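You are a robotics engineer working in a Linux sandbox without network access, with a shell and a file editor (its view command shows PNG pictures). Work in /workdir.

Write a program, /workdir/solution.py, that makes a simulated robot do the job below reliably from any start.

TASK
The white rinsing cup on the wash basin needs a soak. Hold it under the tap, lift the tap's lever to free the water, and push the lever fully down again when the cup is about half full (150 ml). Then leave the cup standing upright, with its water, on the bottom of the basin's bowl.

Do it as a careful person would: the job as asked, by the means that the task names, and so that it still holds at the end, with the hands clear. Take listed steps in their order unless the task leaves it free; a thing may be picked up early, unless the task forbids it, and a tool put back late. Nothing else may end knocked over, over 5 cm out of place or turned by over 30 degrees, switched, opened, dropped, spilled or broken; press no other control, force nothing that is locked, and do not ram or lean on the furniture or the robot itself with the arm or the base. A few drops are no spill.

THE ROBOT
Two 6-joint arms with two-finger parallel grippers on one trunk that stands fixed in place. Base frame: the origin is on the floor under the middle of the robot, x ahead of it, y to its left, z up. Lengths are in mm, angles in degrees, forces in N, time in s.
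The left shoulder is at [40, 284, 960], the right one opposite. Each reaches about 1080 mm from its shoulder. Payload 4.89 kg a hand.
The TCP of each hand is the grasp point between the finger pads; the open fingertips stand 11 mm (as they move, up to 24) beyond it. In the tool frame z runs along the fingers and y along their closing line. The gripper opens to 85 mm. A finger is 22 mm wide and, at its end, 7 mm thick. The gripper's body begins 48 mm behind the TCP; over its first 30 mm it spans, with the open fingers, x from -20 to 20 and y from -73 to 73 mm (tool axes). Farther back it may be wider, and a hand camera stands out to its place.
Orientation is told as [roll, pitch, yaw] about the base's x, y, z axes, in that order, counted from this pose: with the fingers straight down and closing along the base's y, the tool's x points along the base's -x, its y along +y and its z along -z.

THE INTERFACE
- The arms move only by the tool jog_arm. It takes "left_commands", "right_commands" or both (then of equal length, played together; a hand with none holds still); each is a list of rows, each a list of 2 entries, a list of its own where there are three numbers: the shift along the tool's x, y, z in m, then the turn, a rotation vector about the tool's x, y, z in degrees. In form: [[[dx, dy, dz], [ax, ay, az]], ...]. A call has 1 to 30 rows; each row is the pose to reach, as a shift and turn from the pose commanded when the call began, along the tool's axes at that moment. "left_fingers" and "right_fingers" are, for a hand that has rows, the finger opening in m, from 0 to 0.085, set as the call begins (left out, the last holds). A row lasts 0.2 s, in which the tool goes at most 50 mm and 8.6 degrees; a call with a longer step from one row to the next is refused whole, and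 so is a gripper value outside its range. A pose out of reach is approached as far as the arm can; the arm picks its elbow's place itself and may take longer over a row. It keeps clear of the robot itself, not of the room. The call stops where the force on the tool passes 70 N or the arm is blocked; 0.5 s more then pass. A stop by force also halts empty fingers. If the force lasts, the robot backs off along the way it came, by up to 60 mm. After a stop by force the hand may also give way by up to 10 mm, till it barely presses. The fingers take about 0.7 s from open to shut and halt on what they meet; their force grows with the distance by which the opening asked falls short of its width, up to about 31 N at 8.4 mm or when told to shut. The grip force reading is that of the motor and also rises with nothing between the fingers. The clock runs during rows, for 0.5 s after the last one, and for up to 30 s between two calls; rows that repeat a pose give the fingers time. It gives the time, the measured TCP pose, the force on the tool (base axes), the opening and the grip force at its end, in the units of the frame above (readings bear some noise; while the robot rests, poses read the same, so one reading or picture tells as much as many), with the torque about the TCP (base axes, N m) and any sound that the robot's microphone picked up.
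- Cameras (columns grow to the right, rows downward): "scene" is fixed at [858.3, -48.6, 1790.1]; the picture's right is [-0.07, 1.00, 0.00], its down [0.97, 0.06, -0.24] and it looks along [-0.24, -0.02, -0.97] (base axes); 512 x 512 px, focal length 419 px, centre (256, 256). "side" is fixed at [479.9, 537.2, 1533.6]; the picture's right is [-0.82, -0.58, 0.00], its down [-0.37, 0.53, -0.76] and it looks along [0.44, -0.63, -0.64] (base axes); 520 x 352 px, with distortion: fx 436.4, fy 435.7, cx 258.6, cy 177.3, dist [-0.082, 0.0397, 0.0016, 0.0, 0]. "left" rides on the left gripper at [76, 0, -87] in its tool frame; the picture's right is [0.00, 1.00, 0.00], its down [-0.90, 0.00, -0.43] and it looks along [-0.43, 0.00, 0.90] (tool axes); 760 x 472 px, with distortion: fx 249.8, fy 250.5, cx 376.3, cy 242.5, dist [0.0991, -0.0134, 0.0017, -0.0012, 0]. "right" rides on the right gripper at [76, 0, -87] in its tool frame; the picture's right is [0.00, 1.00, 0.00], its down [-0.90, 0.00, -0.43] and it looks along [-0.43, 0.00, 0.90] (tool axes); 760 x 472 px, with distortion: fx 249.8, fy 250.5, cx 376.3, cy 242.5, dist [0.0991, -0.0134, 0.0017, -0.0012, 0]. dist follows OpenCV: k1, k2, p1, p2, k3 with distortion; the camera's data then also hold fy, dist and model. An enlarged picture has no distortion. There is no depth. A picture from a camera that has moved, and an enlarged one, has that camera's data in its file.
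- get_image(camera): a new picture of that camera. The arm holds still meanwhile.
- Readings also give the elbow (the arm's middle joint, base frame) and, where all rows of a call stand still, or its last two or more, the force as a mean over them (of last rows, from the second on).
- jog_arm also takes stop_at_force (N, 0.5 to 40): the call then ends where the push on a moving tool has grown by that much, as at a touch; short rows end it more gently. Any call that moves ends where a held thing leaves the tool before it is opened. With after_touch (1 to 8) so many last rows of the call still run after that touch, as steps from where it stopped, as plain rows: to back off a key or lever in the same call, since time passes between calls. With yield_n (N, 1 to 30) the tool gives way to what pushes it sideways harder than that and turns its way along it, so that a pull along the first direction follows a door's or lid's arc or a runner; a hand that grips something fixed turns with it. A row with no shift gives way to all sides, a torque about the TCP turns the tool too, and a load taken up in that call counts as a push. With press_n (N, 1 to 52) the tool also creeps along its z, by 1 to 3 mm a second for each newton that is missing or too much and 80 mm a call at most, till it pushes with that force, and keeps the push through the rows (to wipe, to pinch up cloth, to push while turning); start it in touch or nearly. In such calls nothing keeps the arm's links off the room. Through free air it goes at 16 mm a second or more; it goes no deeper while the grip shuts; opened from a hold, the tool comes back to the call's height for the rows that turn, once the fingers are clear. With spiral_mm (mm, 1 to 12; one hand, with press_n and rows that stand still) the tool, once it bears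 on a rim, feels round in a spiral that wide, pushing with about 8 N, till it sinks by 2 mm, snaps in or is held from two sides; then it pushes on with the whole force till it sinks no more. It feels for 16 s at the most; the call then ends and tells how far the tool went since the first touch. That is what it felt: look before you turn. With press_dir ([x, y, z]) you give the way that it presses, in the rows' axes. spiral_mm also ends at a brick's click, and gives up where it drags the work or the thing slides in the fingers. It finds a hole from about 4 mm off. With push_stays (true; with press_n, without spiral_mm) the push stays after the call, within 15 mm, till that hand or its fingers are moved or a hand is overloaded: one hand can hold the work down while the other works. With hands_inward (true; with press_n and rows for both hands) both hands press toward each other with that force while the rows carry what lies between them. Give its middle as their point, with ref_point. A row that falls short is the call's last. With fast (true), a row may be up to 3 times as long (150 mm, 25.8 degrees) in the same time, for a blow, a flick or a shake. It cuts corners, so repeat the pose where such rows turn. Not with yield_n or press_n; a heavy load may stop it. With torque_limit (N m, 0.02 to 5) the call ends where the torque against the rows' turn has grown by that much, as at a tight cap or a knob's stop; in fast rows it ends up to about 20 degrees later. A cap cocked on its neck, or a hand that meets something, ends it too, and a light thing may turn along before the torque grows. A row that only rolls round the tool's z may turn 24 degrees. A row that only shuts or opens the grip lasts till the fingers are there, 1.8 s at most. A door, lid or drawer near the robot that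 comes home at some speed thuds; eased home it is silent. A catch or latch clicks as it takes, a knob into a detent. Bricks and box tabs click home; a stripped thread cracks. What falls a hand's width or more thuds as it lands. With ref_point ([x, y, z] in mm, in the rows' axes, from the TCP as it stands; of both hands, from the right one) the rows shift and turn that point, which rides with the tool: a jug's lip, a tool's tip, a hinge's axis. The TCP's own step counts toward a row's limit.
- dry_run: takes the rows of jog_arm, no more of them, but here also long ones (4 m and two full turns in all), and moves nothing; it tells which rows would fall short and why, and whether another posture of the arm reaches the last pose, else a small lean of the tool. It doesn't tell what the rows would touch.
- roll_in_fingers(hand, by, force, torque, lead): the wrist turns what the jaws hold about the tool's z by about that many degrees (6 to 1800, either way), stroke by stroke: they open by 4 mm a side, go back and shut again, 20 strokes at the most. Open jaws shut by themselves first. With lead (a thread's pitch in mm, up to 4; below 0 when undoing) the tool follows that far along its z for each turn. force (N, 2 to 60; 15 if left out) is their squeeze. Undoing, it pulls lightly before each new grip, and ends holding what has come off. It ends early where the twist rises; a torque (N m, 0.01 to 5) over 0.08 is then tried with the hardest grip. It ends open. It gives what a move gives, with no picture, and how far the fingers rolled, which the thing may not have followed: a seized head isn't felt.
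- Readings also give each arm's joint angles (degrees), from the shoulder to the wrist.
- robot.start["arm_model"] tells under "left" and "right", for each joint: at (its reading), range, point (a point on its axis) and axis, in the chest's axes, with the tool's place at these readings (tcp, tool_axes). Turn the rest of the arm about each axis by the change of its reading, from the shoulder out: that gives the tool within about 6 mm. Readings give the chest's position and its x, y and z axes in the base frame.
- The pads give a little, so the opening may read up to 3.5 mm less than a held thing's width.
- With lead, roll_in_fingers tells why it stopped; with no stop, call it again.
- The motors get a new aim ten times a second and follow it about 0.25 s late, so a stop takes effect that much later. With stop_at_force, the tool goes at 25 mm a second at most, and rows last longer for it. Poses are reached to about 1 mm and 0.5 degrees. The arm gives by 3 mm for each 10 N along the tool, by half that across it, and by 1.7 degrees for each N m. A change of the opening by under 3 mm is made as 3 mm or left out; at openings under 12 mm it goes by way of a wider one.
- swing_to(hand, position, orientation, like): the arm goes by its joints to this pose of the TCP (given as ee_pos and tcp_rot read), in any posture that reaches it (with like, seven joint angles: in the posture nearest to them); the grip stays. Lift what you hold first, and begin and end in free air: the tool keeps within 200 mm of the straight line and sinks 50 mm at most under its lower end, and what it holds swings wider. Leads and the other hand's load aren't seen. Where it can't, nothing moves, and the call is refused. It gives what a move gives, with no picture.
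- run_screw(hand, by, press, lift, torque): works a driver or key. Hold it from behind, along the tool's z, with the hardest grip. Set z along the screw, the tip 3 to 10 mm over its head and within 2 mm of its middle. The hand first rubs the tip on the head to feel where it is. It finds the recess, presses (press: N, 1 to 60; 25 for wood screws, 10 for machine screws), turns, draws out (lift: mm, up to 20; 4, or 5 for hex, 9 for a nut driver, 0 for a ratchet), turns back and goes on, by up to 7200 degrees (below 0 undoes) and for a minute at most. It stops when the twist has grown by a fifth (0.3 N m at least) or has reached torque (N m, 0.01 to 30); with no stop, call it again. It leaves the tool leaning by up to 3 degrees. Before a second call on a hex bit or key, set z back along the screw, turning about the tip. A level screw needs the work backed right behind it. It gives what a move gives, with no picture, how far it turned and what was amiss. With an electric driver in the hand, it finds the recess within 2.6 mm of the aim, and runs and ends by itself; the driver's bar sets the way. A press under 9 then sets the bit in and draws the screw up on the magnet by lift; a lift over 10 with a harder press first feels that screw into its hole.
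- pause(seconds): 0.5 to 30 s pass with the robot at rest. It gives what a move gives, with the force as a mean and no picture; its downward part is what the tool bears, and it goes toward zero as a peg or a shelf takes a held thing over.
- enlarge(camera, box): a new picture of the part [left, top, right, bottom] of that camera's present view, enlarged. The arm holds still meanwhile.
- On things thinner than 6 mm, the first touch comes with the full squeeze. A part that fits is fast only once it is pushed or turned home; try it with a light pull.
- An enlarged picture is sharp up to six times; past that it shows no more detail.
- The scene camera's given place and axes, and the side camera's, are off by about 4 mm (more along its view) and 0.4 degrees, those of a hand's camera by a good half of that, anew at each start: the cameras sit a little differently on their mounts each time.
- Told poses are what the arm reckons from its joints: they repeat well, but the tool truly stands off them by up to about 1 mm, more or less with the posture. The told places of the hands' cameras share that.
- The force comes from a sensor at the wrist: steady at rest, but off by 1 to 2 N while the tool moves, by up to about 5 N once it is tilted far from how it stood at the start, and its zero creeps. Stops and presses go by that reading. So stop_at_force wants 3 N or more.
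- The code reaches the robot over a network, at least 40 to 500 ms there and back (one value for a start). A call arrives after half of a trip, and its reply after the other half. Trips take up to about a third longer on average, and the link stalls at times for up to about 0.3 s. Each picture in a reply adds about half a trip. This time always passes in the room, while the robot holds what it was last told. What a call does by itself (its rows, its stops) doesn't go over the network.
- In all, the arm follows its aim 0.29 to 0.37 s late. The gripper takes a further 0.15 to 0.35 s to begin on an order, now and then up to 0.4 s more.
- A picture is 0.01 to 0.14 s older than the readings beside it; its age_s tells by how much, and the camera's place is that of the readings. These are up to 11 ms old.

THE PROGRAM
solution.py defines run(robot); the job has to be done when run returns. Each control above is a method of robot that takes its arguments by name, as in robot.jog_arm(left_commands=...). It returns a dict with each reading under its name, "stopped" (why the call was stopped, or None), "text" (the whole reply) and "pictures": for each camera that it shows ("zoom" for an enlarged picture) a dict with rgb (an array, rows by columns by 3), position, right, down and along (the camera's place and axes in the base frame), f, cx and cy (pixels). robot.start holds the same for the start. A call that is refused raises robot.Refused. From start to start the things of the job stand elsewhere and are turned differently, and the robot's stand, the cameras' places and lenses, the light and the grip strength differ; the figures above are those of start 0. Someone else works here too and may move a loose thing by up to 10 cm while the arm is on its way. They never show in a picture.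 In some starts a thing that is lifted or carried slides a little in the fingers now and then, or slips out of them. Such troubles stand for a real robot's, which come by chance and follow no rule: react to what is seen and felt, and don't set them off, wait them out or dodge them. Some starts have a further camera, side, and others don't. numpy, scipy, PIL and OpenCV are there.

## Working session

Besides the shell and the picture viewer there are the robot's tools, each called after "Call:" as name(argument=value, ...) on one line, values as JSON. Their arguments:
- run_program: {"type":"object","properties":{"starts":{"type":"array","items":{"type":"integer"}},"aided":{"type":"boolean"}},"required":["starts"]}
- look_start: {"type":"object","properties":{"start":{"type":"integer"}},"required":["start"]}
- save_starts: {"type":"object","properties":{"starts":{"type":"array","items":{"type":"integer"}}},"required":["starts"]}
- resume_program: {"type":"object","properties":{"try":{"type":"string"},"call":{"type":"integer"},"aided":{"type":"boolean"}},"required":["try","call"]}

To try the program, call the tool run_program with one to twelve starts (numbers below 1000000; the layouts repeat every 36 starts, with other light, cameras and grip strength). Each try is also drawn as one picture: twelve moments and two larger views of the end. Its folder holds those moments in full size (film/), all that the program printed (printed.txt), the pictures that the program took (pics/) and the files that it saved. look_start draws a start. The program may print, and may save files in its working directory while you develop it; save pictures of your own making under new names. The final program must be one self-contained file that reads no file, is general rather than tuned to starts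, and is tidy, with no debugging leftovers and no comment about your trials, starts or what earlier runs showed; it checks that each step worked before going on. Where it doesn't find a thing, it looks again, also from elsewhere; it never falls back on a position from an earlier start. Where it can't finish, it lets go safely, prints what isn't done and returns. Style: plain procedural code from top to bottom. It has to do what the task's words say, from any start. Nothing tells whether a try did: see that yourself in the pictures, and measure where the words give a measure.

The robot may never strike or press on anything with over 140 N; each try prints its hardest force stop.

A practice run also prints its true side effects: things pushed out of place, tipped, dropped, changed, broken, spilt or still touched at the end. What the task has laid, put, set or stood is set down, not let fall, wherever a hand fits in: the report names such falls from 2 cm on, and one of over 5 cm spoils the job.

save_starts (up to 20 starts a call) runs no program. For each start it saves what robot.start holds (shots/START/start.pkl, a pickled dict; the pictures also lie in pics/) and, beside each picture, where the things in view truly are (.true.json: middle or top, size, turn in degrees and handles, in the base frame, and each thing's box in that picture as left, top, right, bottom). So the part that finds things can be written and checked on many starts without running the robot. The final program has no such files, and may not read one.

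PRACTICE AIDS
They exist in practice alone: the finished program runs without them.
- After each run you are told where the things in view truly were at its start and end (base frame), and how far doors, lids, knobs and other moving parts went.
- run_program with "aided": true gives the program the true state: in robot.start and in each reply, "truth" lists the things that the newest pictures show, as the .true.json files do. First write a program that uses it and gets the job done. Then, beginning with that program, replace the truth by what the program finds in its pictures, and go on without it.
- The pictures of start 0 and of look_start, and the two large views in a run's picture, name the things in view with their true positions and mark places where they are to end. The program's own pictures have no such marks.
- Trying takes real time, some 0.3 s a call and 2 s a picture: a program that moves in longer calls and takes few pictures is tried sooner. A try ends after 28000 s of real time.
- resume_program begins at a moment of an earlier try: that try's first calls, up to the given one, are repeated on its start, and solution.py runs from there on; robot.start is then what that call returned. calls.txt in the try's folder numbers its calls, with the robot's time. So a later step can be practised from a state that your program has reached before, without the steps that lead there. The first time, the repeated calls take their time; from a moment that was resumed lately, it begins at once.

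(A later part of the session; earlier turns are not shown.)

```bash
cd /workdir; sed -n 330,830p solution.py
```

```text
        lips = round_outline(view["eye"], rim + tries @ np.eye(2, 3), axis, LIP_RINGS)
        return support(view, lips, blur).mean(1) - 0.002 * (tries ** 2).sum(1)

    return rim + climb(score, (0, 0), (1.5, 1.5), (4, 2), 80)[0] @ np.eye(2, 3)


def search_cup(views):
    """The rim and axis of the cup where it rests on the ledge or in the bowl, or None."""
    x, y = np.mgrid[105:201:5, -225:226:5].reshape(2, -1)
    on_ledge = np.c_[x, y, 0 * x + RIM_ON_LEDGE], np.tile(UP, (len(x), 1))
    x, y, lean = np.mgrid[-40:41:5, -40:41:5, 0.1:0.31:0.1].reshape(3, -1)
    axes = unit(UP - lean[:, None] * np.c_[x, y, 0 * x] / np.maximum(np.hypot(x, y), 12)[:, None])
    in_bowl = np.c_[x, y, RIM_ON_DRAIN - 96 + np.hypot(x, y) / 4] + 96 * axes, axes
    fits = []
    for rims, axes in (on_ledge, in_bowl):
        best = np.argmax(sum(support(view, cup_outline(view["eye"], rims, axes), 3).mean(1) for view in views))
        fits.append(fit_cup(views, rims[best], axes[best], (4, 2, 0.04)))
    rim, axis, quality = max(fits, key=lambda fit: fit[2])
    return (rim, axis) if quality > 0.28 else None


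def sight_gap(eye, points, a, b):
    """How closely the lines of sight to the points pass the stretch from a to b."""
    offsets = np.linspace(a, b, 8) - eye
    return np.sqrt(np.maximum((offsets ** 2).sum(1) - (unit(points - eye) @ offsets.T) ** 2, 0)).min(-1)


def water_in(view, rim, axis):
    """The water in the cup under the tap, from the level where its far inner wall turns bluish; 0 if none shows."""
    eye, rim = view["eye"], align_rim(view, rim, axis)
    depths = np.arange(10, 92, 0.5)
    radii = 37.5 - 0.066 * depths
    outward = turn_about(UP, np.arange(*STATE["sector"], 1.5)[:, None]) @ unit((rim - eye) * (1, 1, 0))
    wall = rim - depths[:, None, None] * axis / axis[2] + radii[:, None, None] * outward
    u, v = project(view, wall)
    mouth = wall + (eye - wall) * (((rim - wall) @ axis) / ((eye - wall) @ axis))[..., None]
    height, width = view["rgb"].shape[:2]
    seen = (u > 1) & (u < width - 2) & (v > 1) & (v < height - 2) & (np.linalg.norm(mouth - rim, axis=2) < 37)
    for a, b, radius in (((120, 4, 878), (89, 3.7, 890), 13.5), (NOZZLE, NOZZLE + 15 * UP, 10), (NOZZLE, NOZZLE - 70 * UP, 5)):
        seen &= sight_gap(eye, wall, a, b) > radius
    colour = cv2.remap(cv2.GaussianBlur(view["rgb"].astype(np.float32), (0, 0), 0.8), u, v, cv2.INTER_LINEAR) + 3
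    blueness = np.where(seen, np.log(colour[..., 2] / colour[..., 0]), np.nan)
    bands = (blueness[:-2] + blueness[1:-1] + blueness[2:]) / 3
    steps = bands[6:] - bands[:-6]
    counts = np.isfinite(steps).sum(1)
    strength = np.nansum(steps, 1) / np.maximum(counts, 1) * np.sqrt(np.minimum(counts, 16))
    if strength.max() < 0.13:
        return 0.0
    level = np.argmax(strength) + 4
    return np.pi / 3000 * (92.5 - depths[level]) * (31.4 ** 2 + 31.4 * radii[level] + radii[level] ** 2)


# ---------------------------------------------------------------- moving and looking

def reading(hand, name):
    return STATE["reply"][hand + "_" + name]


def told_pose(hand):
    """The tool's measured place and axes in the base frame."""
    turn = Rotation.from_euler("xyz", reading(hand, "tcp_rot"), degrees=True).as_matrix()
    return np.array(reading(hand, "ee_pos"), float), turn * (-1, 1, -1)


def tool_pose(hand):
    return to_basin(*told_pose(hand))


def aimed_pose(hand):
    return to_basin(*STATE["aim"][hand])


def shifted(pose, shift):
    return pose[0] + shift, pose[1]


def move(robot, goals, speed=200, spin=42, wait=0, **options):
    """Ease the hands to their goals, after a number of rows of waiting. Tells whether they arrived."""
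    starts = {hand: STATE["aim"][hand] for hand in goals}
    ends = {hand: to_base(*goals[hand]) for hand in goals}
    turns = {hand: Rotation.from_matrix(starts[hand][1].T @ ends[hand][1]).as_rotvec(degrees=True) for hand in goals}
    seconds = max(max(np.linalg.norm(ends[hand][0] - starts[hand][0]) / speed, np.linalg.norm(turns[hand]) / spin)
                  for hand in goals)
    steps = np.linspace(0, 1, max(2, int(np.ceil(1.5 * seconds / 0.2))) + 1)[1:]
    shares = np.r_[np.zeros(wait), steps * steps * (3 - 2 * steps)]
    done = 0
    for first in range(0, len(shares), 30):
        part, rows = shares[first:first + 30], {}
        for hand in goals:
            way = ends[hand][0] - starts[hand][0]
            along = way @ STATE["aim"][hand][1] / 1000
            rows[hand + "_commands"] = [[(along * share).tolist(), (turns[hand] * share).tolist()] for share in part - done]
            STATE["aim"][hand] = starts[hand][0] + way * part[-1], starts[hand][1] @ turn_about(turns[hand], part[-1])
        STATE["reply"], done = robot.jog_arm(**rows, **options), part[-1]
        if STATE["reply"]["stopped"]:
            break
    arrived = not STATE["reply"]["stopped"] and all(np.linalg.norm(told_pose(hand)[0] - ends[hand][0]) < 12 for hand in goals)
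    if not arrived:
        STATE["aim"].update({hand: told_pose(hand) for hand in goals})
    return arrived


def go(robot, goals, **options):
    """A move that has to arrive."""
    if not move(robot, goals, **options):
        raise RuntimeError(f"the {' and '.join(goals)} hand was held up: {STATE['reply']['stopped'] or 'out of reach'}")


def set_fingers(robot, hand, opening):
    """Ask for an opening and give the width that the fingers come to."""
    STATE["reply"] = robot.jog_arm(**{hand + "_commands": [[[0, 0, 0], [0, 0, 0]]] * 4, hand + "_fingers": opening / 1000})
    return reading(hand, "width")


def rest(robot, seconds):
    STATE["reply"] = robot.pause(seconds=seconds)


def look(robot, hand):
    picture = robot.get_image(camera=hand)["pictures"][hand]
    return make_view(picture, (STATE["origin"], STATE["turn"]), STATE["mount"][hand])


def look_with_all(robot):
    return [look(robot, hand) for hand in STATE["hands"]]


def lookout(side, change=0):
    """A pose above the front of the bowl, on its left or right side, from which a hand sees the basin."""
    eye, target = ((-50, 190, 1020), (130, 90, 840)) if side == "left" else ((-50, -110, 1020), (110, 10, 840))
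    return camera_pose(eye + change * np.array([-25, 15, 20]), target + change * np.array([-25, -25, 0]))


def survey(robot, change):
    """Views of the basin from both sides; change varies their places."""
    views = []
    for sides in [HANDS] if STATE["holder"] == "left" else [["right"], ["left"]]:
        go(robot, {hand: lookout(side, change) for hand, side in zip(STATE["hands"], sides)}, speed=240)
        views += look_with_all(robot)
    return views


# ---------------------------------------------------------------- the steps of the job

def locate_basin(robot):
    """Find the basin from afar, choose the hands that reach it, then take its exact stand from close by."""
    base = np.zeros(3), np.eye(3)
    pictures = robot.start["pictures"]
    STATE["mount"] = {hand: mount_error(make_view(pictures[hand], told_pose(hand))) for hand in HANDS}
    views = [make_view(picture, base, STATE["mount"].get(name, np.zeros(3))) for name, picture in pictures.items()]
    stand = search_basin(views)
    homes = dict(STATE["aim"])
    for yaw in (0, -40, 40):
        if stand is not None:
            break
        turn = turn_about(UP, yaw) @ turn_about(np.array([0, 1, 0]), -45)
        move(robot, {hand: (place + 60 * UP, turn @ axes) for hand, (place, axes) in homes.items()})
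        views += look_with_all(robot)
        stand = search_basin(views)
    if stand is None:
        raise RuntimeError("the wash basin was not found")
    shift_basin(stand)
    foot = np.add(robot.start["chest position"], robot.start["arm_model"]["left"]["point"][0])
    if np.linalg.norm(to_basin(foot, np.eye(3))[0] - NOZZLE) > LEFT_REACH:
        STATE.update(ONE_HANDED)
    for change in range(3):
        stand, quality = fit_fixture(survey(robot, change), whole_basin_outline, (12, 12, 15, 4.5), (12, 6, 3, 2, 1))
        if quality > 0.18:
            return shift_basin(stand)
    raise RuntimeError("the tap was not found")


def find_cup(robot):
    """Look for the cup, from several places if need be."""
    for change in range(3):
        cup = search_cup(survey(robot, change))
        if cup:
            return cup
    raise RuntimeError("the cup was not found standing on the ledge or in the bowl")


def take_cup(robot, cup):
    """Pinch the cup's rim, checking on the way that the cup is still there. Gives the place of its rim."""
    hand = STATE["holder"]
    for _ in range(6):
        bearing = STATE["side"] if cup[0][2] > 860 else 60
        above = shifted(pinch_pose(*cup, bearing), 42 * cup[1])
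        go(robot, {hand: above}, **{hand + "_fingers": 0.036})
        seen = search_cup([look(robot, hand)])
        if seen and np.linalg.norm(seen[0] - cup[0]) < 5:
            cup = seen
            astride = move(robot, {hand: pinch_pose(*cup, bearing)}, speed=100, stop_at_force=4)
            seen = search_cup([look(robot, hand)])
            if astride and seen and np.linalg.norm(seen[0] - cup[0]) < 4:
                if 5 < set_fingers(robot, hand, 0) < 16:
                    place, axes = pinch_pose(np.zeros(3), UP, 90, 37)
                    STATE["hold"] = -place @ axes, UP @ axes
                    return cup[0]
                set_fingers(robot, hand, 36)
            go(robot, {hand: above}, speed=80)
        cup = seen or find_cup(robot)
    raise RuntimeError("the cup could not be gripped")


def check_hold():
    if STATE["hold"] and reading(STATE["holder"], "width") < 4:
        STATE["hold"] = None
        raise CupLost("the cup slipped out of the fingers")


def see_hold(views):
    """Update how the cup sits in the fingers, and give its rim and axis. A slide counts only if it fits clearly better."""
    place, axes = tool_pose(STATE["holder"])
    expected = place + axes @ STATE["hold"][0], axes @ STATE["hold"][1]
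    rim, axis, quality = fit_cup(views, *expected, (0.7, 1, 0.015), (2, 1))
    for spread, good in (((2, 5, 0.1), 1), ((5, 10, 0.2), 0.35)):
        if quality < good:
            slid = fit_cup(views, *expected, spread)
            if slid[2] > max(quality + 0.04, 0.25):
                rim, axis, quality = slid
    STATE["hold"] = (rim - place) @ axes, axis @ axes
    return rim, axis


def holding_pose(rim, bearing):
    """The tool pose that brings the held cup upright with its rim to that place."""
    axes = pinch_pose(rim, UP, bearing)[1]
    axes = turn_onto(axes @ STATE["hold"][1], UP) @ axes
    return rim - axes @ STATE["hold"][0], axes


def feel_with_cup(robot, pose, **options):
    """Move the hand that holds the cup and see that it still does. Tells whether it arrived."""
    arrived = move(robot, {STATE["holder"]: pose}, spin=36, **options)
    if not arrived:
        rest(robot, 0.5)
    check_hold()
    return arrived


def go_with_cup(robot, pose, speed=100, wait=0):
    if not feel_with_cup(robot, pose, speed=speed, wait=wait):
        raise RuntimeError("the hand with the cup met something on its way")


def carry(robot, rim, bearing, speed=100):
    go_with_cup(robot, holding_pose(np.array(rim), bearing), speed)


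def lift_cup(robot, rim):
    """Bring the cup from where it was gripped to the free air over the bowl; on the ledge, clear of the lever first."""
    x, y, z = rim
    if z > 860:
        y = max(y, 118)
        carry(robot, (x - 3, y, z + 1), STATE["side"], 50)
        carry(robot, (x - 10, y, z + 16), STATE["side"], 50)
        see_hold([look(robot, STATE["holder"])])
        carry(robot, (40, 100, 928), 80)
    else:
        carry(robot, (x, y, z + 30), 60, 50)
    carry(robot, OVER_BOWL, 68)


def hold_under_tap(robot):
    """Bring the cup's mouth under the nozzle, upright. Tells whether it is there, and still deep in the fingers."""
    for _ in range(5):
        rim, axis = see_hold(look_with_all(robot))
        if np.dot(*STATE["hold"]) < -1.5:
            return False
        if np.linalg.norm(rim - STATE["under tap"]) < 3.5 and tilt_of(axis) < 2.5:
            return True
        carry(robot, STATE["under tap"], 68, 60)
    return False


def measure_water(robot):
    """Look at the water in the held cup; if the cup has slid, first bring it back under the nozzle."""
    view = look(robot, STATE["holder"])
    rim, axis = see_hold([view])
    if np.linalg.norm(rim - STATE["under tap"]) > 7 or tilt_of(axis) > 6:
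        carry(robot, STATE["under tap"], 68, 60)
        view = look(robot, STATE["holder"])
        rim, axis = see_hold([view])
    return water_in(view if STATE["holder"] == "right" else look(robot, "right"), rim, axis)


def grip_lever(robot):
    """Take the lever between the right fingers."""
    for _ in range(3):
        leave_lever(robot)
        stand, quality = fit_fixture([look(robot, "right")], tap_outline, (1.5, 1.5, 1.5, 0.1))
        STATE["lever shift"] = stand[:3] * (0.5 if quality > 0.25 else 0)
        STATE["at lever"] = True
        if move(robot, {"right": shifted(lever_pose(), STATE["lever shift"])}, speed=80, stop_at_force=10):
            if 10 < set_fingers(robot, "right", 8) < 20:
                return
    raise RuntimeError("the tap's lever could not be gripped")


def leave_lever(robot):
    """Let go of the lever and stand back from it."""
    if STATE["at lever"]:
        set_fingers(robot, "right", 30)
        go(robot, {"right": lever_pose(back=50)}, speed=80)
        STATE["at lever"] = False


def lower_gripped_lever(robot, wait):
    """Push the gripped lever down till the hand is held back by its stop, and let go."""
    for lift in (-6, -8, -10):
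        goal = shifted(lever_pose(lift), STATE["lever shift"])
        move(robot, {"right": goal}, wait=wait)
        wait = 0
        if (tool_pose("right")[0] - goal[0]) @ LEVER_RISE > 2.5:
            STATE["tap open"] = False
            break
    leave_lever(robot)


def lower_lever_with_knuckle(robot, wait):
    """Take the hand out of the water's way, press the lever down to its stop, and bring the cup back."""
    beside, over = pinch_pose(BESIDE_SPOUT, UP, 68), knuckle_pose(*PRESSING, 16)
    before = shifted(over, (-40, 10, 10))
    go_with_cup(robot, beside, wait=wait)
    if not STATE["hold"]:
        set_fingers(robot, "right", 8)
    go_with_cup(robot, before)
    go_with_cup(robot, over)
    if not feel_with_cup(robot, knuckle_pose(*PRESSING, -12), speed=15, stop_at_force=8):
        STATE["tap open"] = (tool_pose("right")[0] - knuckle_pose(*PRESSING, 0)[0]) @ LEVER_RISE > 6
    go_with_cup(robot, before)
    go_with_cup(robot, beside)
    if STATE["hold"]:
        carry(robot, STATE["under tap"], 68)


def open_tap(robot, lift):
    """Lift the lever by about that angle. Gives the time from which the water runs into the cup."""
    if STATE["holder"] == "left":
        grip_lever(robot)
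        STATE["tap open"] = True
        go(robot, {"right": shifted(lever_pose(lift), STATE["lever shift"])})
        return STATE["reply"]["time"] + 0.4
    go_with_cup(robot, knuckle_pose(*LIFTING, -10))
    STATE["tap open"] = True
    go_with_cup(robot, knuckle_pose(*LIFTING, 1.2 * lift), 20)
    go_with_cup(robot, knuckle_pose(*LIFTING, -10))
    carry(robot, STATE["under tap"], 68)
    return STATE["reply"]["time"] - 0.5


def shut_tap(robot, delay=0.0):
    """After the delay, push the lever fully down."""
    wait = round(max(delay, 0) / 0.2)
    if STATE["holder"] == "right":
        return lower_lever_with_knuckle(robot, wait)
    if not (STATE["at lever"] and 10 < reading("right", "width") < 20):
        grip_lever(robot)
    lower_gripped_lever(robot, wait)


def pour(robot, lift, water, flow):
    """Open the tap, follow the rising water and shut the tap in time. Gives the seconds that it ran."""
    opened = open_tap(robot, lift)
    now = STATE["reply"]["time"]
    before, flows = now - 3.5, []
    while (delay := opened + (WANTED_WATER - water) / flow - now - SHUTTING_TIME) > now - before:
        before, seen = now, measure_water(robot)
        rest(robot, 0.5)
        check_hold()
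        now = STATE["reply"]["time"]
        if seen > water + 20:
            flows.append((seen - water) / max((before + now) / 2 - opened, 1))
            flow = np.median(flows[-3:])
    shut_tap(robot, delay)
    return now + max(delay, 0) + SHUTTING_TIME - opened


def fill_cup(robot):
    """Run water into the held cup till it is half full, and see that the tap is tight. Gives the amount."""
    if STATE["holder"] == "left":
        go(robot, {"right": lever_pose(back=50)}, right_fingers=0.03)
    water, lift, flow = measure_water(robot), 5.5, 14
    for _ in range(4):
        if water > WANTED_WATER - 22:
            break
        before, force = water, reading(STATE["holder"], "contact_force")[2]
        seconds = pour(robot, lift, water, flow)
        weighed = (force - reading(STATE["holder"], "contact_force")[2]) / 0.00981
        water = measure_water(robot) or before + (weighed if weighed > 60 else 0)
        lift, flow = (lift, (water - before) / seconds) if water > before + 10 else (lift + 1.5, flow)
    for _ in range(3):
        rest(robot, 3)
        check_hold()
        before, water = water, measure_water(robot) or water
        if water < before + 10 and not STATE["tap open"]:
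            return water
        STATE["tap open"] = True
        shut_tap(robot)
        water = measure_water(robot) or water
    raise RuntimeError("the tap does not shut")


def stand_cup(robot):
    """Set the cup on the middle of the drain, the only level spot of the bowl. Gives its pose there, or None."""
    if STATE["holder"] == "left":
        go(robot, {"right": lookout("right")})
    carry(robot, OVER_BOWL, 68, 60)
    views = look_with_all(robot)
    see_hold(views)
    stand, quality = fit_fixture(views[:1], drain_outline, (2, 2, 0.5, 0.3))
    spot = (DRAIN + (stand[:3] if quality > 0.25 else 0)) * (1, 1, 0) + RIM_ON_DRAIN * UP
    for height in (25, 18):
        carry(robot, spot + height * UP, 60, 60)
        see_hold(look_with_all(robot))
    carry(robot, spot + 10 * UP, 60, 60)
    if feel_with_cup(robot, holding_pose(spot - 12 * UP, 60), speed=20, stop_at_force=3):
        raise RuntimeError("the bottom of the bowl was not felt")
    move(robot, {STATE["holder"]: shifted(aimed_pose(STATE["holder"]), -1.5 * UP)})
    set_fingers(robot, STATE["holder"], 36)
    STATE["hold"] = None
    go(robot, {STATE["holder"]: shifted(aimed_pose(STATE["holder"]), 50 * UP)}, speed=80)
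    return search_cup([look(robot, STATE["holder"])])


def stop_water(robot):
    """Shut the tap if it may be open, and take the right hand off it."""
    if STATE["tap open"]:
        shut_tap(robot)
    leave_lever(robot)


def do_job(robot):
    """Fill the cup and stand it in the bowl, taking it anew if it slides, falls or stands askew."""
    locate_basin(robot)
    cup, water = None, None
    for _ in range(6):
        try:
            lift_cup(robot, take_cup(robot, cup or find_cup(robot)))
            if water is None and hold_under_tap(robot):
                water = fill_cup(robot)
            cup = stand_cup(robot) or find_cup(robot)
        except CupLost:
            stop_water(robot)
            set_fingers(robot, STATE["holder"], 36)
            cup, water = None, None
        if water is not None and tilt_of(cup[1]) < 6:
            go(robot, {STATE["holder"]: lookout("left")})
            return water
    raise RuntimeError("the cup does not stand filled and upright in the bowl")


def let_go(robot):
    """Leave things safe as far as that can be done: the tap shut and the cup set down."""
    for step in (stop_water, stand_cup, stop_water):
        try:
            if step is stop_water or STATE["hold"]:
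                step(robot)
        except (RuntimeError, CupLost, robot.Refused) as trouble:
            print(f"While letting go: {trouble}.")
    if STATE["tap open"]:
        print("Not done: the tap may still be open.")
    if STATE["hold"]:
        print("Not done: the cup is still in the hand.")


def run(robot):
    STATE.update({"reply": robot.start, "origin": np.zeros(3), "turn": np.eye(3),
                  "hold": None, "at lever": False, "tap open": False, **TWO_HANDED})
    STATE["aim"] = {hand: told_pose(hand) for hand in HANDS}
    try:
        water = do_job(robot)
    except (RuntimeError, robot.Refused) as trouble:
        print(f"Not done: {trouble}.")
        let_go(robot)
        return
    verdict = "Done" if abs(water - WANTED_WATER) < 35 else "Not done as asked"
    print(f"{verdict}: the tap is shut and the cup stands in the bowl with about {water:.0f} ml.")
```

Call:
run_program(starts=[147,148,149,150,151,152,153,154,155,156,157,448])

```text
start 147: the program ran to its end; ended at 80 s after 72 calls; force stops 0; side effects: none; picture: runs/028_start147/film.png
truly, at the start (base frame, mm): rinsing cup middle [984.0, -71.0, 868.0], turned -90.0 degrees; wash basin top [805.0, -147.0, 677.0], turned -90.0 degrees; hair oil spray spray button middle [437.0, -399.0, 759.0], slid to -0.0 (shut 0.0, open 5.0); foot spray can cap middle [483.0, -427.0, 745.0], turned -70.0 degrees; body spray can cap middle [410.0, -434.0, 713.0], turned 105.0 degrees; sheen spray can cap middle [300.0, -429.0, 735.0], turned 155.0 degrees
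truly, at the end (base frame, mm): rinsing cup middle [805.0, -147.0, 724.0], turned -117.0 degrees; wash basin top [805.0, -147.0, 677.0], turned -90.0 degrees; basin tap lever middle [984.0, -134.0, 914.0], turned to -0.0 degrees (shut 0.0, open 26.0); basin tap heat collar middle [988.0, -143.0, 889.0], turned to -3.1 degrees (shut -45.0, open 45.0); face wash bottle middle [986.0, -314.0, 920.0], turned -58.0 degrees; face wash bottle pump middle [980.0, -317.0, 1048.0], slid to -0.0 (shut 0.0, open 14.0)
truly, parts that move: hair oil spray spray button slides from 0 (shut) to 5 (open) mm: -0 at the start, -0 to -0 on the way, -0 at the end; basin tap lever turns from 0 (shut) to 26 (open) degrees: 0.6 at the start, -0 to 5.5 on the way, -0 at the end; basin tap heat collar turns from -45 (shut) to 45 (open) degrees: -0.1 at the start, -3.1 to -0.1 on the way, -3.1 at the end; face wash bottle pump slides from 0 (shut) to 14 (open) mm: -0 at the start, -0 to -0 on the way, -0 at the end
Done: the tap is shut and the cup stands in the bowl with about 142 ml.

start 148: the program ran to its end; ended at 96 s after 68 calls; force stops 0; side effects: none; picture: runs/028_start148/film.png
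truly, at the start (base frame, mm): rinsing cup middle [998.0, 167.0, 868.0], turned -86.0 degrees; wash basin top [805.0, 3.0, 677.0], turned -90.0 degrees; foot spray can cap middle [483.0, -277.0, 745.0], turned -70.0 degrees; hair oil spray spray button middle [437.0, -249.0, 759.0], slid to -0.0 (shut 0.0, open 5.0); body spray can cap middle [410.0, -284.0, 713.0], turned 105.0 degrees; face wash bottle pump middle [980.0, -167.0, 1048.0], slid to -0.0 (shut 0.0, open 14.0); face mist bottle spray button middle [545.0, -412.0, 724.0], slid to -0.0 (shut 0.0, open 5.0); talc spray can cap middle [461.0, -359.0, 696.0], turned -90.0 degrees; toothbrush middle [545.0, -302.0, 664.0], turned 165.0 degrees; toothbrush middle [514.0, -314.0, 664.0], turned -123.0 degrees; toothbrush middle [565.0, -326.0, 664.0], turned 94.0 degrees; sheen spray can cap middle [300.0, -279.0, 735.0], turned 155.0 degrees; toothbrush middle [548.0, -354.0, 664.0], turned 22.0 degrees; toothbrush middle [516.0, -346.0, 664.0], turned -50.0 degrees
truly, at the end (base frame, mm): rinsing cup middle [805.0, 4.0, 724.0], turned -119.0 degrees; wash basin top [805.0, 3.0, 677.0], turned -90.0 degrees; basin tap lever middle [984.0, 16.0, 914.0], turned to 0.0 degrees (shut 0.0, open 26.0); basin tap heat collar middle [988.0, 7.0, 889.0], turned to -2.6 degrees (shut -45.0, open 45.0); face wash bottle middle [986.0, -164.0, 920.0], turned -58.0 degrees; face wash bottle pump middle [980.0, -167.0, 1048.0], slid to -0.0 (shut 0.0, open 14.0)
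truly, parts that move: hair oil spray spray button slides from 0 (shut) to 5 (open) mm: -0 at the start, -0 to -0 on the way, -0 at the end; face wash bottle pump slides from 0 (shut) to 14 (open) mm: -0 at the start, -0 to -0 on the way, -0 at the end; face mist bottle spray button slides from 0 (shut) to 5 (open) mm: -0 at the start, -0 to -0 on the way, -0 at the end; basin tap lever turns from 0 (shut) to 26 (open) degrees: -0 at the start, -0 to 5.2 on the way, 0 at the end; basin tap heat collar turns from -45 (shut) to 45 (open) degrees: 0 at the start, -2.6 to 0 on the way, -2.6 at the end
Done: the tap is shut and the cup stands in the bowl with about 157 ml.

start 149: the program ran to its end; ended at 80 s after 75 calls; force stops 0; side effects: none; picture: runs/028_start149/film.png
truly, at the start (base frame, mm): rinsing cup middle [958.0, 165.0, 867.0], turned 85.0 degrees; wash basin top [805.0, 3.0, 677.0], turned -90.0 degrees; hair oil spray spray button middle [438.0, -249.0, 759.0], slid to -0.0 (shut 0.0, open 5.0); foot spray can cap middle [483.0, -277.0, 745.0], turned -70.0 degrees; body spray can cap middle [410.0, -284.0, 713.0], turned 105.0 degrees; sheen spray can cap middle [301.0, -279.0, 735.0], turned 155.0 degrees; talc spray can cap middle [461.0, -359.0, 696.0], turned -90.0 degrees; face mist bottle spray button middle [545.0, -412.0, 724.0], slid to -0.0 (shut 0.0, open 5.0); toothbrush middle [545.0, -301.0, 664.0], turned 165.0 degrees; toothbrush middle [514.0, -314.0, 664.0], turned -123.0 degrees
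truly, at the end (base frame, mm): rinsing cup middle [805.0, 3.0, 724.0], turned 55.0 degrees; wash basin top [805.0, 3.0, 677.0], turned -90.0 degrees; basin tap lever middle [984.0, 16.0, 914.0], turned to 0.0 degrees (shut 0.0, open 26.0); basin tap heat collar middle [988.0, 7.0, 889.0], turned to -3.0 degrees (shut -45.0, open 45.0); face wash bottle middle [986.0, -164.0, 920.0], turned -58.0 degrees; face wash bottle pump middle [980.0, -167.0, 1048.0], slid to -0.0 (shut 0.0, open 14.0)
truly, parts that move: hair oil spray spray button slides from 0 (shut) to 5 (open) mm: -0 at the start, -0 to -0 on the way, -0 at the end; face mist bottle spray button slides from 0 (shut) to 5 (open) mm: -0 at the start, -0 to -0 on the way, -0 at the end; basin tap lever turns from 0 (shut) to 26 (open) degrees: -0 at the start, -0 to 5 on the way, 0 at the end; basin tap heat collar turns from -45 (shut) to 45 (open) degrees: 0 at the start, -3 to 0 on the way, -3 at the end; face wash bottle pump slides from 0 (shut) to 14 (open) mm: -0 at the start, -0 to -0 on the way, -0 at the end
Done: the tap is shut and the cup stands in the bowl with about 147 ml.

start 150: the program ran to its end; ended at 98 s after 66 calls; force stops 0; side effects: none; picture: runs/028_start150/film.png
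truly, at the start (base frame, mm): rinsing cup middle [977.0, 73.0, 868.0], turned -74.0 degrees; wash basin top [805.0, -97.0, 677.0], turned -90.0 degrees; face wash bottle middle [986.0, -264.0, 920.0], turned -58.0 degrees; foot spray can cap middle [483.0, -377.0, 745.0], turned -70.0 degrees; face mist bottle spray button middle [545.0, -512.0, 724.0], slid to -0.0 (shut 0.0, open 5.0); basin tap lever middle [985.0, -84.0, 914.0], turned to -0.0 degrees (shut 0.0, open 26.0); basin tap heat collar middle [988.0, -93.0, 889.0], turned to 0.0 degrees (shut -45.0, open 45.0); toothbrush middle [565.0, -426.0, 664.0], turned 94.0 degrees; toothbrush middle [545.0, -402.0, 664.0], turned 165.0 degrees; toothbrush middle [548.0, -454.0, 664.0], turned 22.0 degrees; toothbrush middle [514.0, -414.0, 664.0], turned -123.0 degrees; talc spray can cap middle [461.0, -459.0, 696.0], turned -90.0 degrees; toothbrush middle [516.0, -446.0, 664.0], turned -50.0 degrees
truly, at the end (base frame, mm): rinsing cup middle [805.0, -97.0, 724.0], turned -101.0 degrees; wash basin top [805.0, -97.0, 677.0], turned -90.0 degrees; basin tap lever middle [984.0, -84.0, 914.0], turned to -0.0 degrees (shut 0.0, open 26.0); basin tap heat collar middle [988.0, -93.0, 889.0], turned to -3.6 degrees (shut -45.0, open 45.0); face wash bottle middle [986.0, -264.0, 920.0], turned -58.0 degrees
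truly, parts that move: face mist bottle spray button slides from 0 (shut) to 5 (open) mm: -0 at the start, -0 to -0 on the way, -0 at the end; basin tap lever turns from 0 (shut) to 26 (open) degrees: -0 at the start, -0 to 5.2 on the way, -0 at the end; basin tap heat collar turns from -45 (shut) to 45 (open) degrees: 0 at the start, -3.6 to 0 on the way, -3.6 at the end; face wash bottle pump slides from 0 (shut) to 14 (open) mm: -0 at the start, -0 to -0 on the way, -0 at the end
Done: the tap is shut and the cup stands in the bowl with about 153 ml.

start 151: the program ran to its end; ended at 86 s after 69 calls; force stops 0; side effects: none; picture: runs/028_start151/film.png
truly, at the start (base frame, mm): rinsing cup middle [999.0, 52.0, 868.0], turned -156.0 degrees; wash basin top [805.0, -47.0, 677.0], turned -90.0 degrees; face wash bottle pump middle [980.0, -217.0, 1048.0], slid to -0.0 (shut 0.0, open 14.0); foot spray can cap middle [483.0, -327.0, 745.0], turned -70.0 degrees; hair oil spray spray button middle [437.0, -299.0, 759.0], slid to -0.0 (shut 0.0, open 5.0); face wash bottle middle [986.0, -214.0, 920.0], turned -58.0 degrees; face mist bottle spray button middle [545.0, -462.0, 724.0], slid to -0.0 (shut 0.0, open 5.0); body spray can cap middle [410.0, -334.0, 713.0], turned 105.0 degrees; toothbrush middle [545.0, -352.0, 664.0], turned 165.0 degrees; toothbrush middle [565.0, -376.0, 664.0], turned 94.0 degrees; toothbrush middle [514.0, -364.0, 664.0], turned -123.0 degrees
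truly, at the end (base frame, mm): rinsing cup middle [805.0, -48.0, 724.0], turned 173.0 degrees; wash basin top [805.0, -47.0, 677.0], turned -90.0 degrees; basin tap lever middle [984.0, -34.0, 914.0], turned to -0.0 degrees (shut 0.0, open 26.0); basin tap heat collar middle [988.0, -43.0, 889.0], turned to -2.8 degrees (shut -45.0, open 45.0); face wash bottle middle [986.0, -214.0, 920.0], turned -58.0 degrees; face wash bottle pump middle [980.0, -217.0, 1048.0], slid to -0.0 (shut 0.0, open 14.0)
truly, parts that move: face wash bottle pump slides from 0 (shut) to 14 (open) mm: -0 at the start, -0 to -0 on the way, -0 at the end; hair oil spray spray button slides from 0 (shut) to 5 (open) mm: -0 at the start, -0 to -0 on the way, -0 at the end; face mist bottle spray button slides from 0 (shut) to 5 (open) mm: -0 at the start, -0 to -0 on the way, -0 at the end; basin tap lever turns from 0 (shut) to 26 (open) degrees: -0 at the start, -0 to 5 on the way, -0 at the end; basin tap heat collar turns from -45 (shut) to 45 (open) degrees: 0 at the start, -2.8 to 0 on the way, -2.8 at the end
Done: the tap is shut and the cup stands in the bowl with about 140 ml.

start 152: the program ran to its end; ended at 83 s after 72 calls; force stops 0; side effects: none; picture: runs/028_start152/film.png
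truly, at the start (base frame, mm): rinsing cup middle [1000.0, 75.0, 868.0], turned 8.0 degrees; wash basin top [805.0, -47.0, 677.0], turned -90.0 degrees; hair oil spray spray button middle [438.0, -299.0, 759.0], slid to -0.0 (shut 0.0, open 5.0); foot spray can cap middle [483.0, -327.0, 745.0], turned -70.0 degrees
truly, at the end (base frame, mm): rinsing cup middle [805.0, -45.0, 724.0], turned -23.0 degrees; wash basin top [805.0, -47.0, 677.0], turned -90.0 degrees; basin tap lever middle [984.0, -34.0, 914.0], turned to 0.0 degrees (shut 0.0, open 26.0); basin tap heat collar middle [988.0, -43.0, 889.0], turned to -3.6 degrees (shut -45.0, open 45.0); face wash bottle middle [986.0, -214.0, 920.0], turned -58.0 degrees; face wash bottle pump middle [980.0, -217.0, 1048.0], slid to -0.0 (shut 0.0, open 14.0)
truly, parts that move: hair oil spray spray button slides from 0 (shut) to 5 (open) mm: -0 at the start, -0 to -0 on the way, -0 at the end; basin tap lever turns from 0 (shut) to 26 (open) degrees: -0 at the start, -0 to 5.4 on the way, 0 at the end; basin tap heat collar turns from -45 (shut) to 45 (open) degrees: 0 at the start, -3.6 to 0 on the way, -3.6 at the end; face wash bottle pump slides from 0 (shut) to 14 (open) mm: -0 at the start, -0 to -0 on the way, -0 at the end; basin stop valve turns from 0 (shut) to 90 (open) degrees: 90 at the start, 90 to 90 on the way, 90 at the end
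Done: the tap is shut and the cup stands in the bowl with about 149 ml.

start 153: the program ran to its end; ended at 80 s after 72 calls; force stops 0; side effects: none; picture: runs/028_start153/film.png
truly, at the start (base frame, mm): rinsing cup middle [995.0, 77.0, 868.0], turned 96.0 degrees; wash basin top [805.0, -97.0, 677.0], turned -90.0 degrees; face wash bottle pump middle [980.0, -267.0, 1048.0], slid to -0.0 (shut 0.0, open 14.0); foot spray can cap middle [483.0, -377.0, 745.0], turned -70.0 degrees; face wash bottle middle [986.0, -264.0, 920.0], turned -58.0 degrees; hair oil spray spray button middle [437.0, -349.0, 759.0], slid to -0.0 (shut 0.0, open 5.0); basin tap lever middle [985.0, -84.0, 914.0], turned to -0.0 degrees (shut 0.0, open 26.0); basin tap heat collar middle [988.0, -93.0, 889.0], turned to 0.0 degrees (shut -45.0, open 45.0); face mist bottle spray button middle [545.0, -512.0, 724.0], slid to -0.0 (shut 0.0, open 5.0); toothbrush middle [545.0, -402.0, 664.0], turned 165.0 degrees
truly, at the end (base frame, mm): rinsing cup middle [805.0, -96.0, 724.0], turned 64.0 degrees; wash basin top [805.0, -97.0, 677.0], turned -90.0 degrees; basin tap lever middle [984.0, -84.0, 914.0], turned to -0.0 degrees (shut 0.0, open 26.0); basin tap heat collar middle [988.0, -93.0, 889.0], turned to -3.2 degrees (shut -45.0, open 45.0); face wash bottle middle [986.0, -264.0, 920.0], turned -58.0 degrees; face wash bottle pump middle [980.0, -267.0, 1048.0], slid to -0.0 (shut 0.0, open 14.0)
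truly, parts that move: face wash bottle pump slides from 0 (shut) to 14 (open) mm: -0 at the start, -0 to -0 on the way, -0 at the end; hair oil spray spray button slides from 0 (shut) to 5 (open) mm: -0 at the start, -0 to -0 on the way, -0 at the end; basin tap lever turns from 0 (shut) to 26 (open) degrees: -0 at the start, -0 to 5.3 on the way, -0 at the end; basin tap heat collar turns from -45 (shut) to 45 (open) degrees: 0 at the start, -3.2 to 0 on the way, -3.2 at the end; face mist bottle spray button slides from 0 (shut) to 5 (open) mm: -0 at the start, -0 to -0 on the way, -0 at the end
Done: the tap is shut and the cup stands in the bowl with about 142 ml.

start 154: the program ran to its end; ended at 81 s after 78 calls; force stops 0; side effects: none; picture: runs/028_start154/film.png
truly, at the start (base frame, mm): rinsing cup middle [992.0, 61.0, 868.0], turned -110.0 degrees; wash basin top [805.0, -47.0, 677.0], turned -90.0 degrees; foot spray can cap middle [483.0, -327.0, 745.0], turned -70.0 degrees; hair oil spray spray button middle [437.0, -299.0, 759.0], slid to -0.0 (shut 0.0, open 5.0); face wash bottle pump middle [980.0, -217.0, 1048.0], slid to -0.0 (shut 0.0, open 14.0)
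truly, at the end (base frame, mm): rinsing cup middle [805.0, -47.0, 724.0], turned -142.0 degrees; wash basin top [805.0, -47.0, 677.0], turned -90.0 degrees; basin tap lever middle [984.0, -34.0, 914.0], turned to -0.0 degrees (shut 0.0, open 26.0); basin tap heat collar middle [988.0, -43.0, 889.0], turned to -2.7 degrees (shut -45.0, open 45.0); face wash bottle middle [986.0, -214.0, 920.0], turned -58.0 degrees; face wash bottle pump middle [980.0, -217.0, 1048.0], slid to -0.0 (shut 0.0, open 14.0)
truly, parts that move: hair oil spray spray button slides from 0 (shut) to 5 (open) mm: -0 at the start, -0 to -0 on the way, -0 at the end; face wash bottle pump slides from 0 (shut) to 14 (open) mm: -0 at the start, -0 to -0 on the way, -0 at the end; basin tap lever turns from 0 (shut) to 26 (open) degrees: -0 at the start, -0 to 4.7 on the way, -0 at the end; basin tap heat collar turns from -45 (shut) to 45 (open) degrees: 0 at the start, -2.7 to 0 on the way, -2.7 at the end; basin stop valve turns from 0 (shut) to 90 (open) degrees: 90 at the start, 90 to 90 on the way, 90 at the end
Done: the tap is shut and the cup stands in the bowl with about 149 ml.

start 155: the program ran to its end; ended at 81 s after 72 calls; force stops 0; side effects: none; picture: runs/028_start155/film.png
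truly, at the start (base frame, mm): rinsing cup middle [980.0, 63.0, 868.0], turned 32.0 degrees; wash basin top [805.0, -47.0, 677.0], turned -90.0 degrees; hair oil spray spray button middle [437.0, -299.0, 759.0], slid to -0.0 (shut 0.0, open 5.0); foot spray can cap middle [483.0, -327.0, 745.0], turned -70.0 degrees; body spray can cap middle [410.0, -334.0, 713.0], turned 105.0 degrees; sheen spray can cap middle [300.0, -329.0, 735.0], turned 155.0 degrees; talc spray can cap middle [461.0, -409.0, 696.0], turned -90.0 degrees; face mist bottle spray button middle [545.0, -462.0, 724.0], slid to -0.0 (shut 0.0, open 5.0); toothbrush middle [545.0, -352.0, 664.0], turned 165.0 degrees; toothbrush middle [514.0, -364.0, 664.0], turned -123.0 degrees; toothbrush middle [565.0, -376.0, 664.0], turned 94.0 degrees; toothbrush middle [516.0, -396.0, 664.0], turned -50.0 degrees; hair oil spray middle [437.0, -299.0, 656.0], turned -90.0 degrees; foot spray can middle [483.0, -327.0, 649.0], turned -70.0 degrees; toothbrush middle [548.0, -404.0, 664.0], turned 22.0 degrees
truly, at the end (base frame, mm): rinsing cup middle [805.0, -47.0, 724.0], turned 4.0 degrees; wash basin top [805.0, -47.0, 677.0], turned -90.0 degrees; basin tap lever middle [984.0, -34.0, 914.0], turned to 0.0 degrees (shut 0.0, open 26.0); basin tap heat collar middle [988.0, -43.0, 889.0], turned to -3.2 degrees (shut -45.0, open 45.0); face wash bottle middle [986.0, -214.0, 920.0], turned -58.0 degrees; face wash bottle pump middle [980.0, -217.0, 1048.0], slid to -0.0 (shut 0.0, open 14.0)
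truly, parts that move: hair oil spray spray button slides from 0 (shut) to 5 (open) mm: -0 at the start, -0 to -0 on the way, -0 at the end; face mist bottle spray button slides from 0 (shut) to 5 (open) mm: -0 at the start, -0 to -0 on the way, -0 at the end; basin tap lever turns from 0 (shut) to 26 (open) degrees: -0 at the start, -0 to 5.5 on the way, 0 at the end; basin tap heat collar turns from -45 (shut) to 45 (open) degrees: 0 at the start, -3.2 to 0 on the way, -3.2 at the end; face wash bottle pump slides from 0 (shut) to 14 (open) mm: -0 at the start, -0 to -0 on the way, -0 at the end
Done: the tap is shut and the cup stands in the bowl with about 138 ml.

start 156: the program ran to its end; ended at 140 s after 92 calls; force stops 0; side effects: none; picture: runs/028_start156/film.png
truly, at the start (base frame, mm): rinsing cup middle [975.0, 81.0, 868.0], turned -168.0 degrees; wash basin top [805.0, -47.0, 677.0], turned -90.0 degrees; hair oil spray spray button middle [438.0, -299.0, 759.0], slid to -0.0 (shut 0.0, open 5.0); foot spray can cap middle [483.0, -327.0, 745.0], turned -70.0 degrees
truly, at the end (base frame, mm): rinsing cup middle [805.0, -47.0, 724.0], turned 164.0 degrees; wash basin top [805.0, -47.0, 677.0], turned -90.0 degrees; basin tap lever middle [984.0, -34.0, 914.0], turned to 0.0 degrees (shut 0.0, open 26.0); basin tap heat collar middle [988.0, -43.0, 889.0], turned to -2.8 degrees (shut -45.0, open 45.0); face wash bottle middle [986.0, -214.0, 920.0], turned -58.0 degrees
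truly, parts that move: hair oil spray spray button slides from 0 (shut) to 5 (open) mm: -0 at the start, -0 to -0 on the way, -0 at the end; basin tap lever turns from 0 (shut) to 26 (open) degrees: -0 at the start, -0 to 5.2 on the way, 0 at the end; basin tap heat collar turns from -45 (shut) to 45 (open) degrees: 0 at the start, -2.8 to 0 on the way, -2.8 at the end; face wash bottle pump slides from 0 (shut) to 14 (open) mm: -0 at the start, -0 to -0 on the way, -0 at the end
Done: the tap is shut and the cup stands in the bowl with about 136 ml.

start 157: the program ran to its end; ended at 83 s after 80 calls; force stops 0; side effects: none; picture: runs/028_start157/film.png
truly, at the start (base frame, mm): rinsing cup middle [977.0, 30.0, 868.0], turned 89.0 degrees; wash basin top [805.0, -97.0, 677.0], turned -90.0 degrees; foot spray can cap middle [483.0, -377.0, 745.0], turned -70.0 degrees; hair oil spray spray button middle [437.0, -349.0, 759.0], slid to -0.0 (shut 0.0, open 5.0); face wash bottle pump middle [980.0, -267.0, 1048.0], slid to -0.0 (shut 0.0, open 14.0)
truly, at the end (base frame, mm): rinsing cup middle [805.0, -97.0, 724.0], turned 57.0 degrees; wash basin top [805.0, -97.0, 677.0], turned -90.0 degrees; basin tap lever middle [984.0, -84.0, 914.0], turned to -0.0 degrees (shut 0.0, open 26.0); basin tap heat collar middle [988.0, -93.0, 889.0], turned to -3.3 degrees (shut -45.0, open 45.0); face wash bottle middle [986.0, -264.0, 920.0], turned -58.0 degrees; face wash bottle pump middle [980.0, -267.0, 1048.0], slid to -0.0 (shut 0.0, open 14.0)
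truly, parts that move: hair oil spray spray button slides from 0 (shut) to 5 (open) mm: -0 at the start, -0 to -0 on the way, -0 at the end; face wash bottle pump slides from 0 (shut) to 14 (open) mm: -0 at the start, -0 to -0 on the way, -0 at the end; basin tap lever turns from 0 (shut) to 26 (open) degrees: -0 at the start, -0 to 4.8 on the way, -0 at the end; basin tap heat collar turns from -45 (shut) to 45 (open) degrees: 0 at the start, -3.3 to 0 on the way, -3.3 at the end; basin stop valve turns from 0 (shut) to 90 (open) degrees: 90 at the start, 90 to 90 on the way, 90 at the end
Done: the tap is shut and the cup stands in the bowl with about 144 ml.

start 448: the program ran to its end; ended at 100 s after 61 calls; force stops 0; side effects: none; picture: runs/028_start448/film.png
truly, at the start (base frame, mm): rinsing cup middle [678.0, -706.0, 868.0], turned -82.0 degrees; wash basin top [501.0, -638.0, 677.0], turned -135.0 degrees; hair oil spray spray button middle [63.0, -555.0, 759.0], slid to -0.0 (shut 0.0, open 5.0)
truly, at the end (base frame, mm): rinsing cup middle [500.0, -637.0, 724.0], turned -126.0 degrees; wash basin top [501.0, -638.0, 677.0], turned -135.0 degrees; basin tap lever middle [638.0, -755.0, 914.0], turned to -0.0 degrees (shut 0.0, open 26.0); basin tap heat collar middle [633.0, -764.0, 889.0], turned to 2.2 degrees (shut -45.0, open 45.0); face wash bottle middle [510.0, -883.0, 920.0], turned -103.0 degrees; face wash bottle pump middle [504.0, -881.0, 1048.0], slid to -0.0 (shut 0.0, open 14.0)
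truly, parts that move: hair oil spray spray button slides from 0 (shut) to 5 (open) mm: -0 at the start, -0 to -0 on the way, -0 at the end; basin tap lever turns from 0 (shut) to 26 (open) degrees: -0 at the start, -0 to 5.7 on the way, -0 at the end; basin tap heat collar turns from -45 (shut) to 45 (open) degrees: -0 at the start, -0 to 2.2 on the way, 2.2 at the end; face wash bottle pump slides from 0 (shut) to 14 (open) mm: -0 at the start, -0 to -0 on the way, -0 at the end
Done: the tap is shut and the cup stands in the bowl with about 151 ml.
```

```bash
cd /workdir; ls runs | tail -30; ls runs/027_start52; tail -40 runs/027_start52/debug.txt; tail -15 runs/027_start52/calls.txt | cut -c1-300; cat runs/027_start52/printed.txt
```

```text
026_start2
026_start4
026_start5
026_start52
026_start6
026_start7
026_start8
026_start88
027_start10
027_start12
027_start124
027_start14
027_start16
027_start3
027_start34
027_start52
027_start88
027_start9
028_start147
028_start148
028_start149
028_start150
028_start151
028_start152
028_start153
028_start154
028_start155
028_start156
028_start157
028_start448
calls.txt
debug.txt
film
film.png
log.pkl
pics
printed.txt
solution.py
#20 t39.0 jog R [84.2, 53.8, 850.4] F[0.1, -0.1, 0.0] w7.6 cup ([68.6, 16.3, 805.0], 1) lever 0.7 collar -0.0 
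    fit_cup n1 rim [ 67.13  17.61 853.76] tilt 0.8 q 0.50 err [-0.44  2.43 -0.06] true tilt 1 0.09s
    fit_cup n1 rim [ 67.18  17.24 853.47] tilt 0.9 q 0.53 err [-0.31  2.16 -0.34] true tilt 1 0.05s
== fill_cup
    fit_cup n1 rim [ 67.14  17.28 853.45] tilt 0.9 q 0.53 err [-0.36  2.22  0.64] true tilt 1 0.13s
    fit_cup n1 rim [ 67.17  17.23 853.39] tilt 1.0 q 0.53 err [-0.3   2.17  0.58] true tilt 1 0.06s
    water_in 0 0.02s
== pour
#23 t44.7 jog R [95.8, 87.4, 861.5] F[0.1, 0.0, -1.1] w7.6 cup ([58.0, 100.4, 815.0], 1) lever 0.7 collar -0.0 
#24 t47.0 jog R [96.8, 80.8, 875.8] F[0.8, 1.8, -2.1] w7.6 cup ([58.7, 94.0, 830.0], 1) lever 5.0 collar 0.8 
#25 t48.3 jog R [95.2, 87.6, 861.7] F[-0.4, 0.0, -0.6] w7.6 cup ([57.3, 101.1, 816.0], 1) lever 5.0 collar 1.0 
#26 t53.0 jog R [83.9, 54.8, 851.6] F[0.2, 0.2, 0.0] w7.6 cup ([67.9, 17.0, 807.0], 1) lever 5.0 collar 1.0 
    fit_cup n1 rim [ 66.08  18.3  855.33] tilt 0.0 q 0.52 err [-1.02  1.77 -0.49] true tilt 1 0.15s
    fit_cup n1 rim [ 66.02  18.24 855.36] tilt 0.2 q 0.52 err [-0.97  1.77 -0.46] true tilt 1 0.06s
    water_in 0 0.02s
#28 t54.7 pau L [-783.6, 554.7, 957.0] F[0.1, 0.2, 0.2] w85.1 R [83.9, 54.8, 851.5] F[0.3, 0.2, -0.6] w7.6 cup ([67.9, 17.0, 806.0], 1) lever 5.0 collar 1.0 
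DROP ('pour', 5)
#29 t56.9 jog R [84.4, 55.0, 852.1] F[-0.1, 0.3, 0.6] w21.6 cup ([-26.2, -21.9, 720.0], 71) lever 5.0 collar 1.0 
#30 t59.6 pau L [-783.6, 554.6, 957.0] F[0.0, 0.2, 0.1] w85.1 R [84.4, 55.0, 852.1] F[0.2, 0.2, 0.7] w21.6 cup ([0.7, -30.4, 717.0], 74) lever 5.0 collar 1.0 
== shut_tap
#31 t61.5 jog R [65.8, 114.3, 853.7] F[-0.5, 0.2, 0.3] w21.6 cup ([0.7, -30.4, 717.0], 74) lever 5.0 collar 1.0 
#32 t63.6 jog R [66.6, 114.7, 853.2] F[-0.4, 0.2, -0.1] w7.3 cup ([0.7, -30.4, 717.0], 74) lever 5.0 collar 1.0 
#33 t68.2 jog R [98.5, 72.5, 954.0] F[0.3, 0.0, -0.2] w7.3 cup ([0.7, -30.4, 717.0], 74) lever 5.0 collar 1.0 
#34 t70.0 jog R [138.0, 62.0, 943.4] F[0.3, 0.2, -0.4] w7.3 cup ([0.7, -30.4, 717.0], 74) lever 5.0 collar 1.0 
#35 t72.7 jog R [136.5, 69.3, 931.4] F[0.0, 0.7, 1.1] w7.3 cup ([0.7, -30.4, 717.0], 74) lever -0.0 collar 1.3 STOP stopped in row 10 (right hand): the force on the tool changed by as much as was asked; the commanded pose now lies on the row's line, as far along as 
#36 t73.9 pau L [-783.7, 554.6, 957.0] F[0.3, 0.2, 0.0] w85.1 R [136.1, 68.6, 931.4] F[1.0, 0.6, 2.2] w7.3 cup ([0.7, -30.4, 717.0], 74) lever -0.0 collar 1.2 
#37 t75.6 jog R [97.4, 71.3, 952.8] F[0.0, 0.1, -0.1] w7.3 cup ([0.7, -30.4, 717.0], 74) lever -0.0 collar 1.1 
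#38 t80.3 jog R [65.5, 114.0, 852.6] F[0.3, -0.3, 0.3] w7.3 cup ([0.7, -30.4, 717.0], 74) lever -0.0 collar 1.1 
#39 t82.6 jog R [65.3, 113.6, 852.4] F[-0.4, -0.3, 0.0] w36.4 cup ([0.7, -30.4, 717.0], 74) lever -0.0 collar 1.1 
== find_cup
#40 t86.1 jog R [32.1, -48.3, 968.7] F[0.2, 0.6, -0.4] w36.4 cup ([0.7, -30.4, 717.0], 74) lever -0.0 collar 1.1 
#42 t89.7 jog R [40.3, 138.8, 970.1] F[-0.6, 1.0, 0.9] w36.4 cup ([0.7, -30.4, 717.0], 74) lever -0.0 collar 1.1 
    fit_cup n2 rim [ 143.51 -226.85  912.2 ] tilt 0.4 q 0.12 0.12s
    fit_cup n2 rim [  0.95  12.13 773.22] tilt 19.7 q 0.21 err [ 3.81 26.3  10.21] true tilt 74 0.09s
#44 t93.6 jog R [11.4, -52.6, 977.5] F[0.3, 0.7, -0.2] w36.4 cup ([0.7, -30.4, 717.0], 74) lever -0.0 collar 1.1 
#46 t97.2 jog R [6.4, 140.5, 990.3] F[-0.7, 0.2, 0.5] w36.4 cup ([0.7, -30.4, 717.0], 74) lever -0.0 collar 1.1 
    fit_cup n2 rim [139.49  11.66 920.38] tilt 3.7 q 0.16 0.12s
    fit_cup n2 rim [ -3.91  12.86 771.38] tilt 24.4 q 0.19 0.09s
#48 t101.3 jog R [-12.0, -58.2, 990.6] F[0.4, 0.6, 0.0] w36.4 cup ([0.7, -30.4, 717.0], 74) lever -0.0 collar 1.1 STOP stopped in row 10 (right hand): the arm was blocked; the commanded pose is now the measured one
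== let_go
34 70.0 s jog_arm
35 72.7 s jog_arm
36 73.9 s pause
37 75.6 s jog_arm
38 80.3 s jog_arm
39 82.6 s jog_arm
40 86.1 s jog_arm
41 86.3 s get_image
42 89.7 s jog_arm
43 89.9 s get_image
44 93.6 s jog_arm
45 93.8 s get_image
46 97.2 s jog_arm
47 97.4 s get_image
48 101.3 s jog_arm
drop ('pour', 5)
Not done: the right hand was held up: stopped in row 10 (right hand): the arm was blocked; the commanded pose is now the measured one.
```

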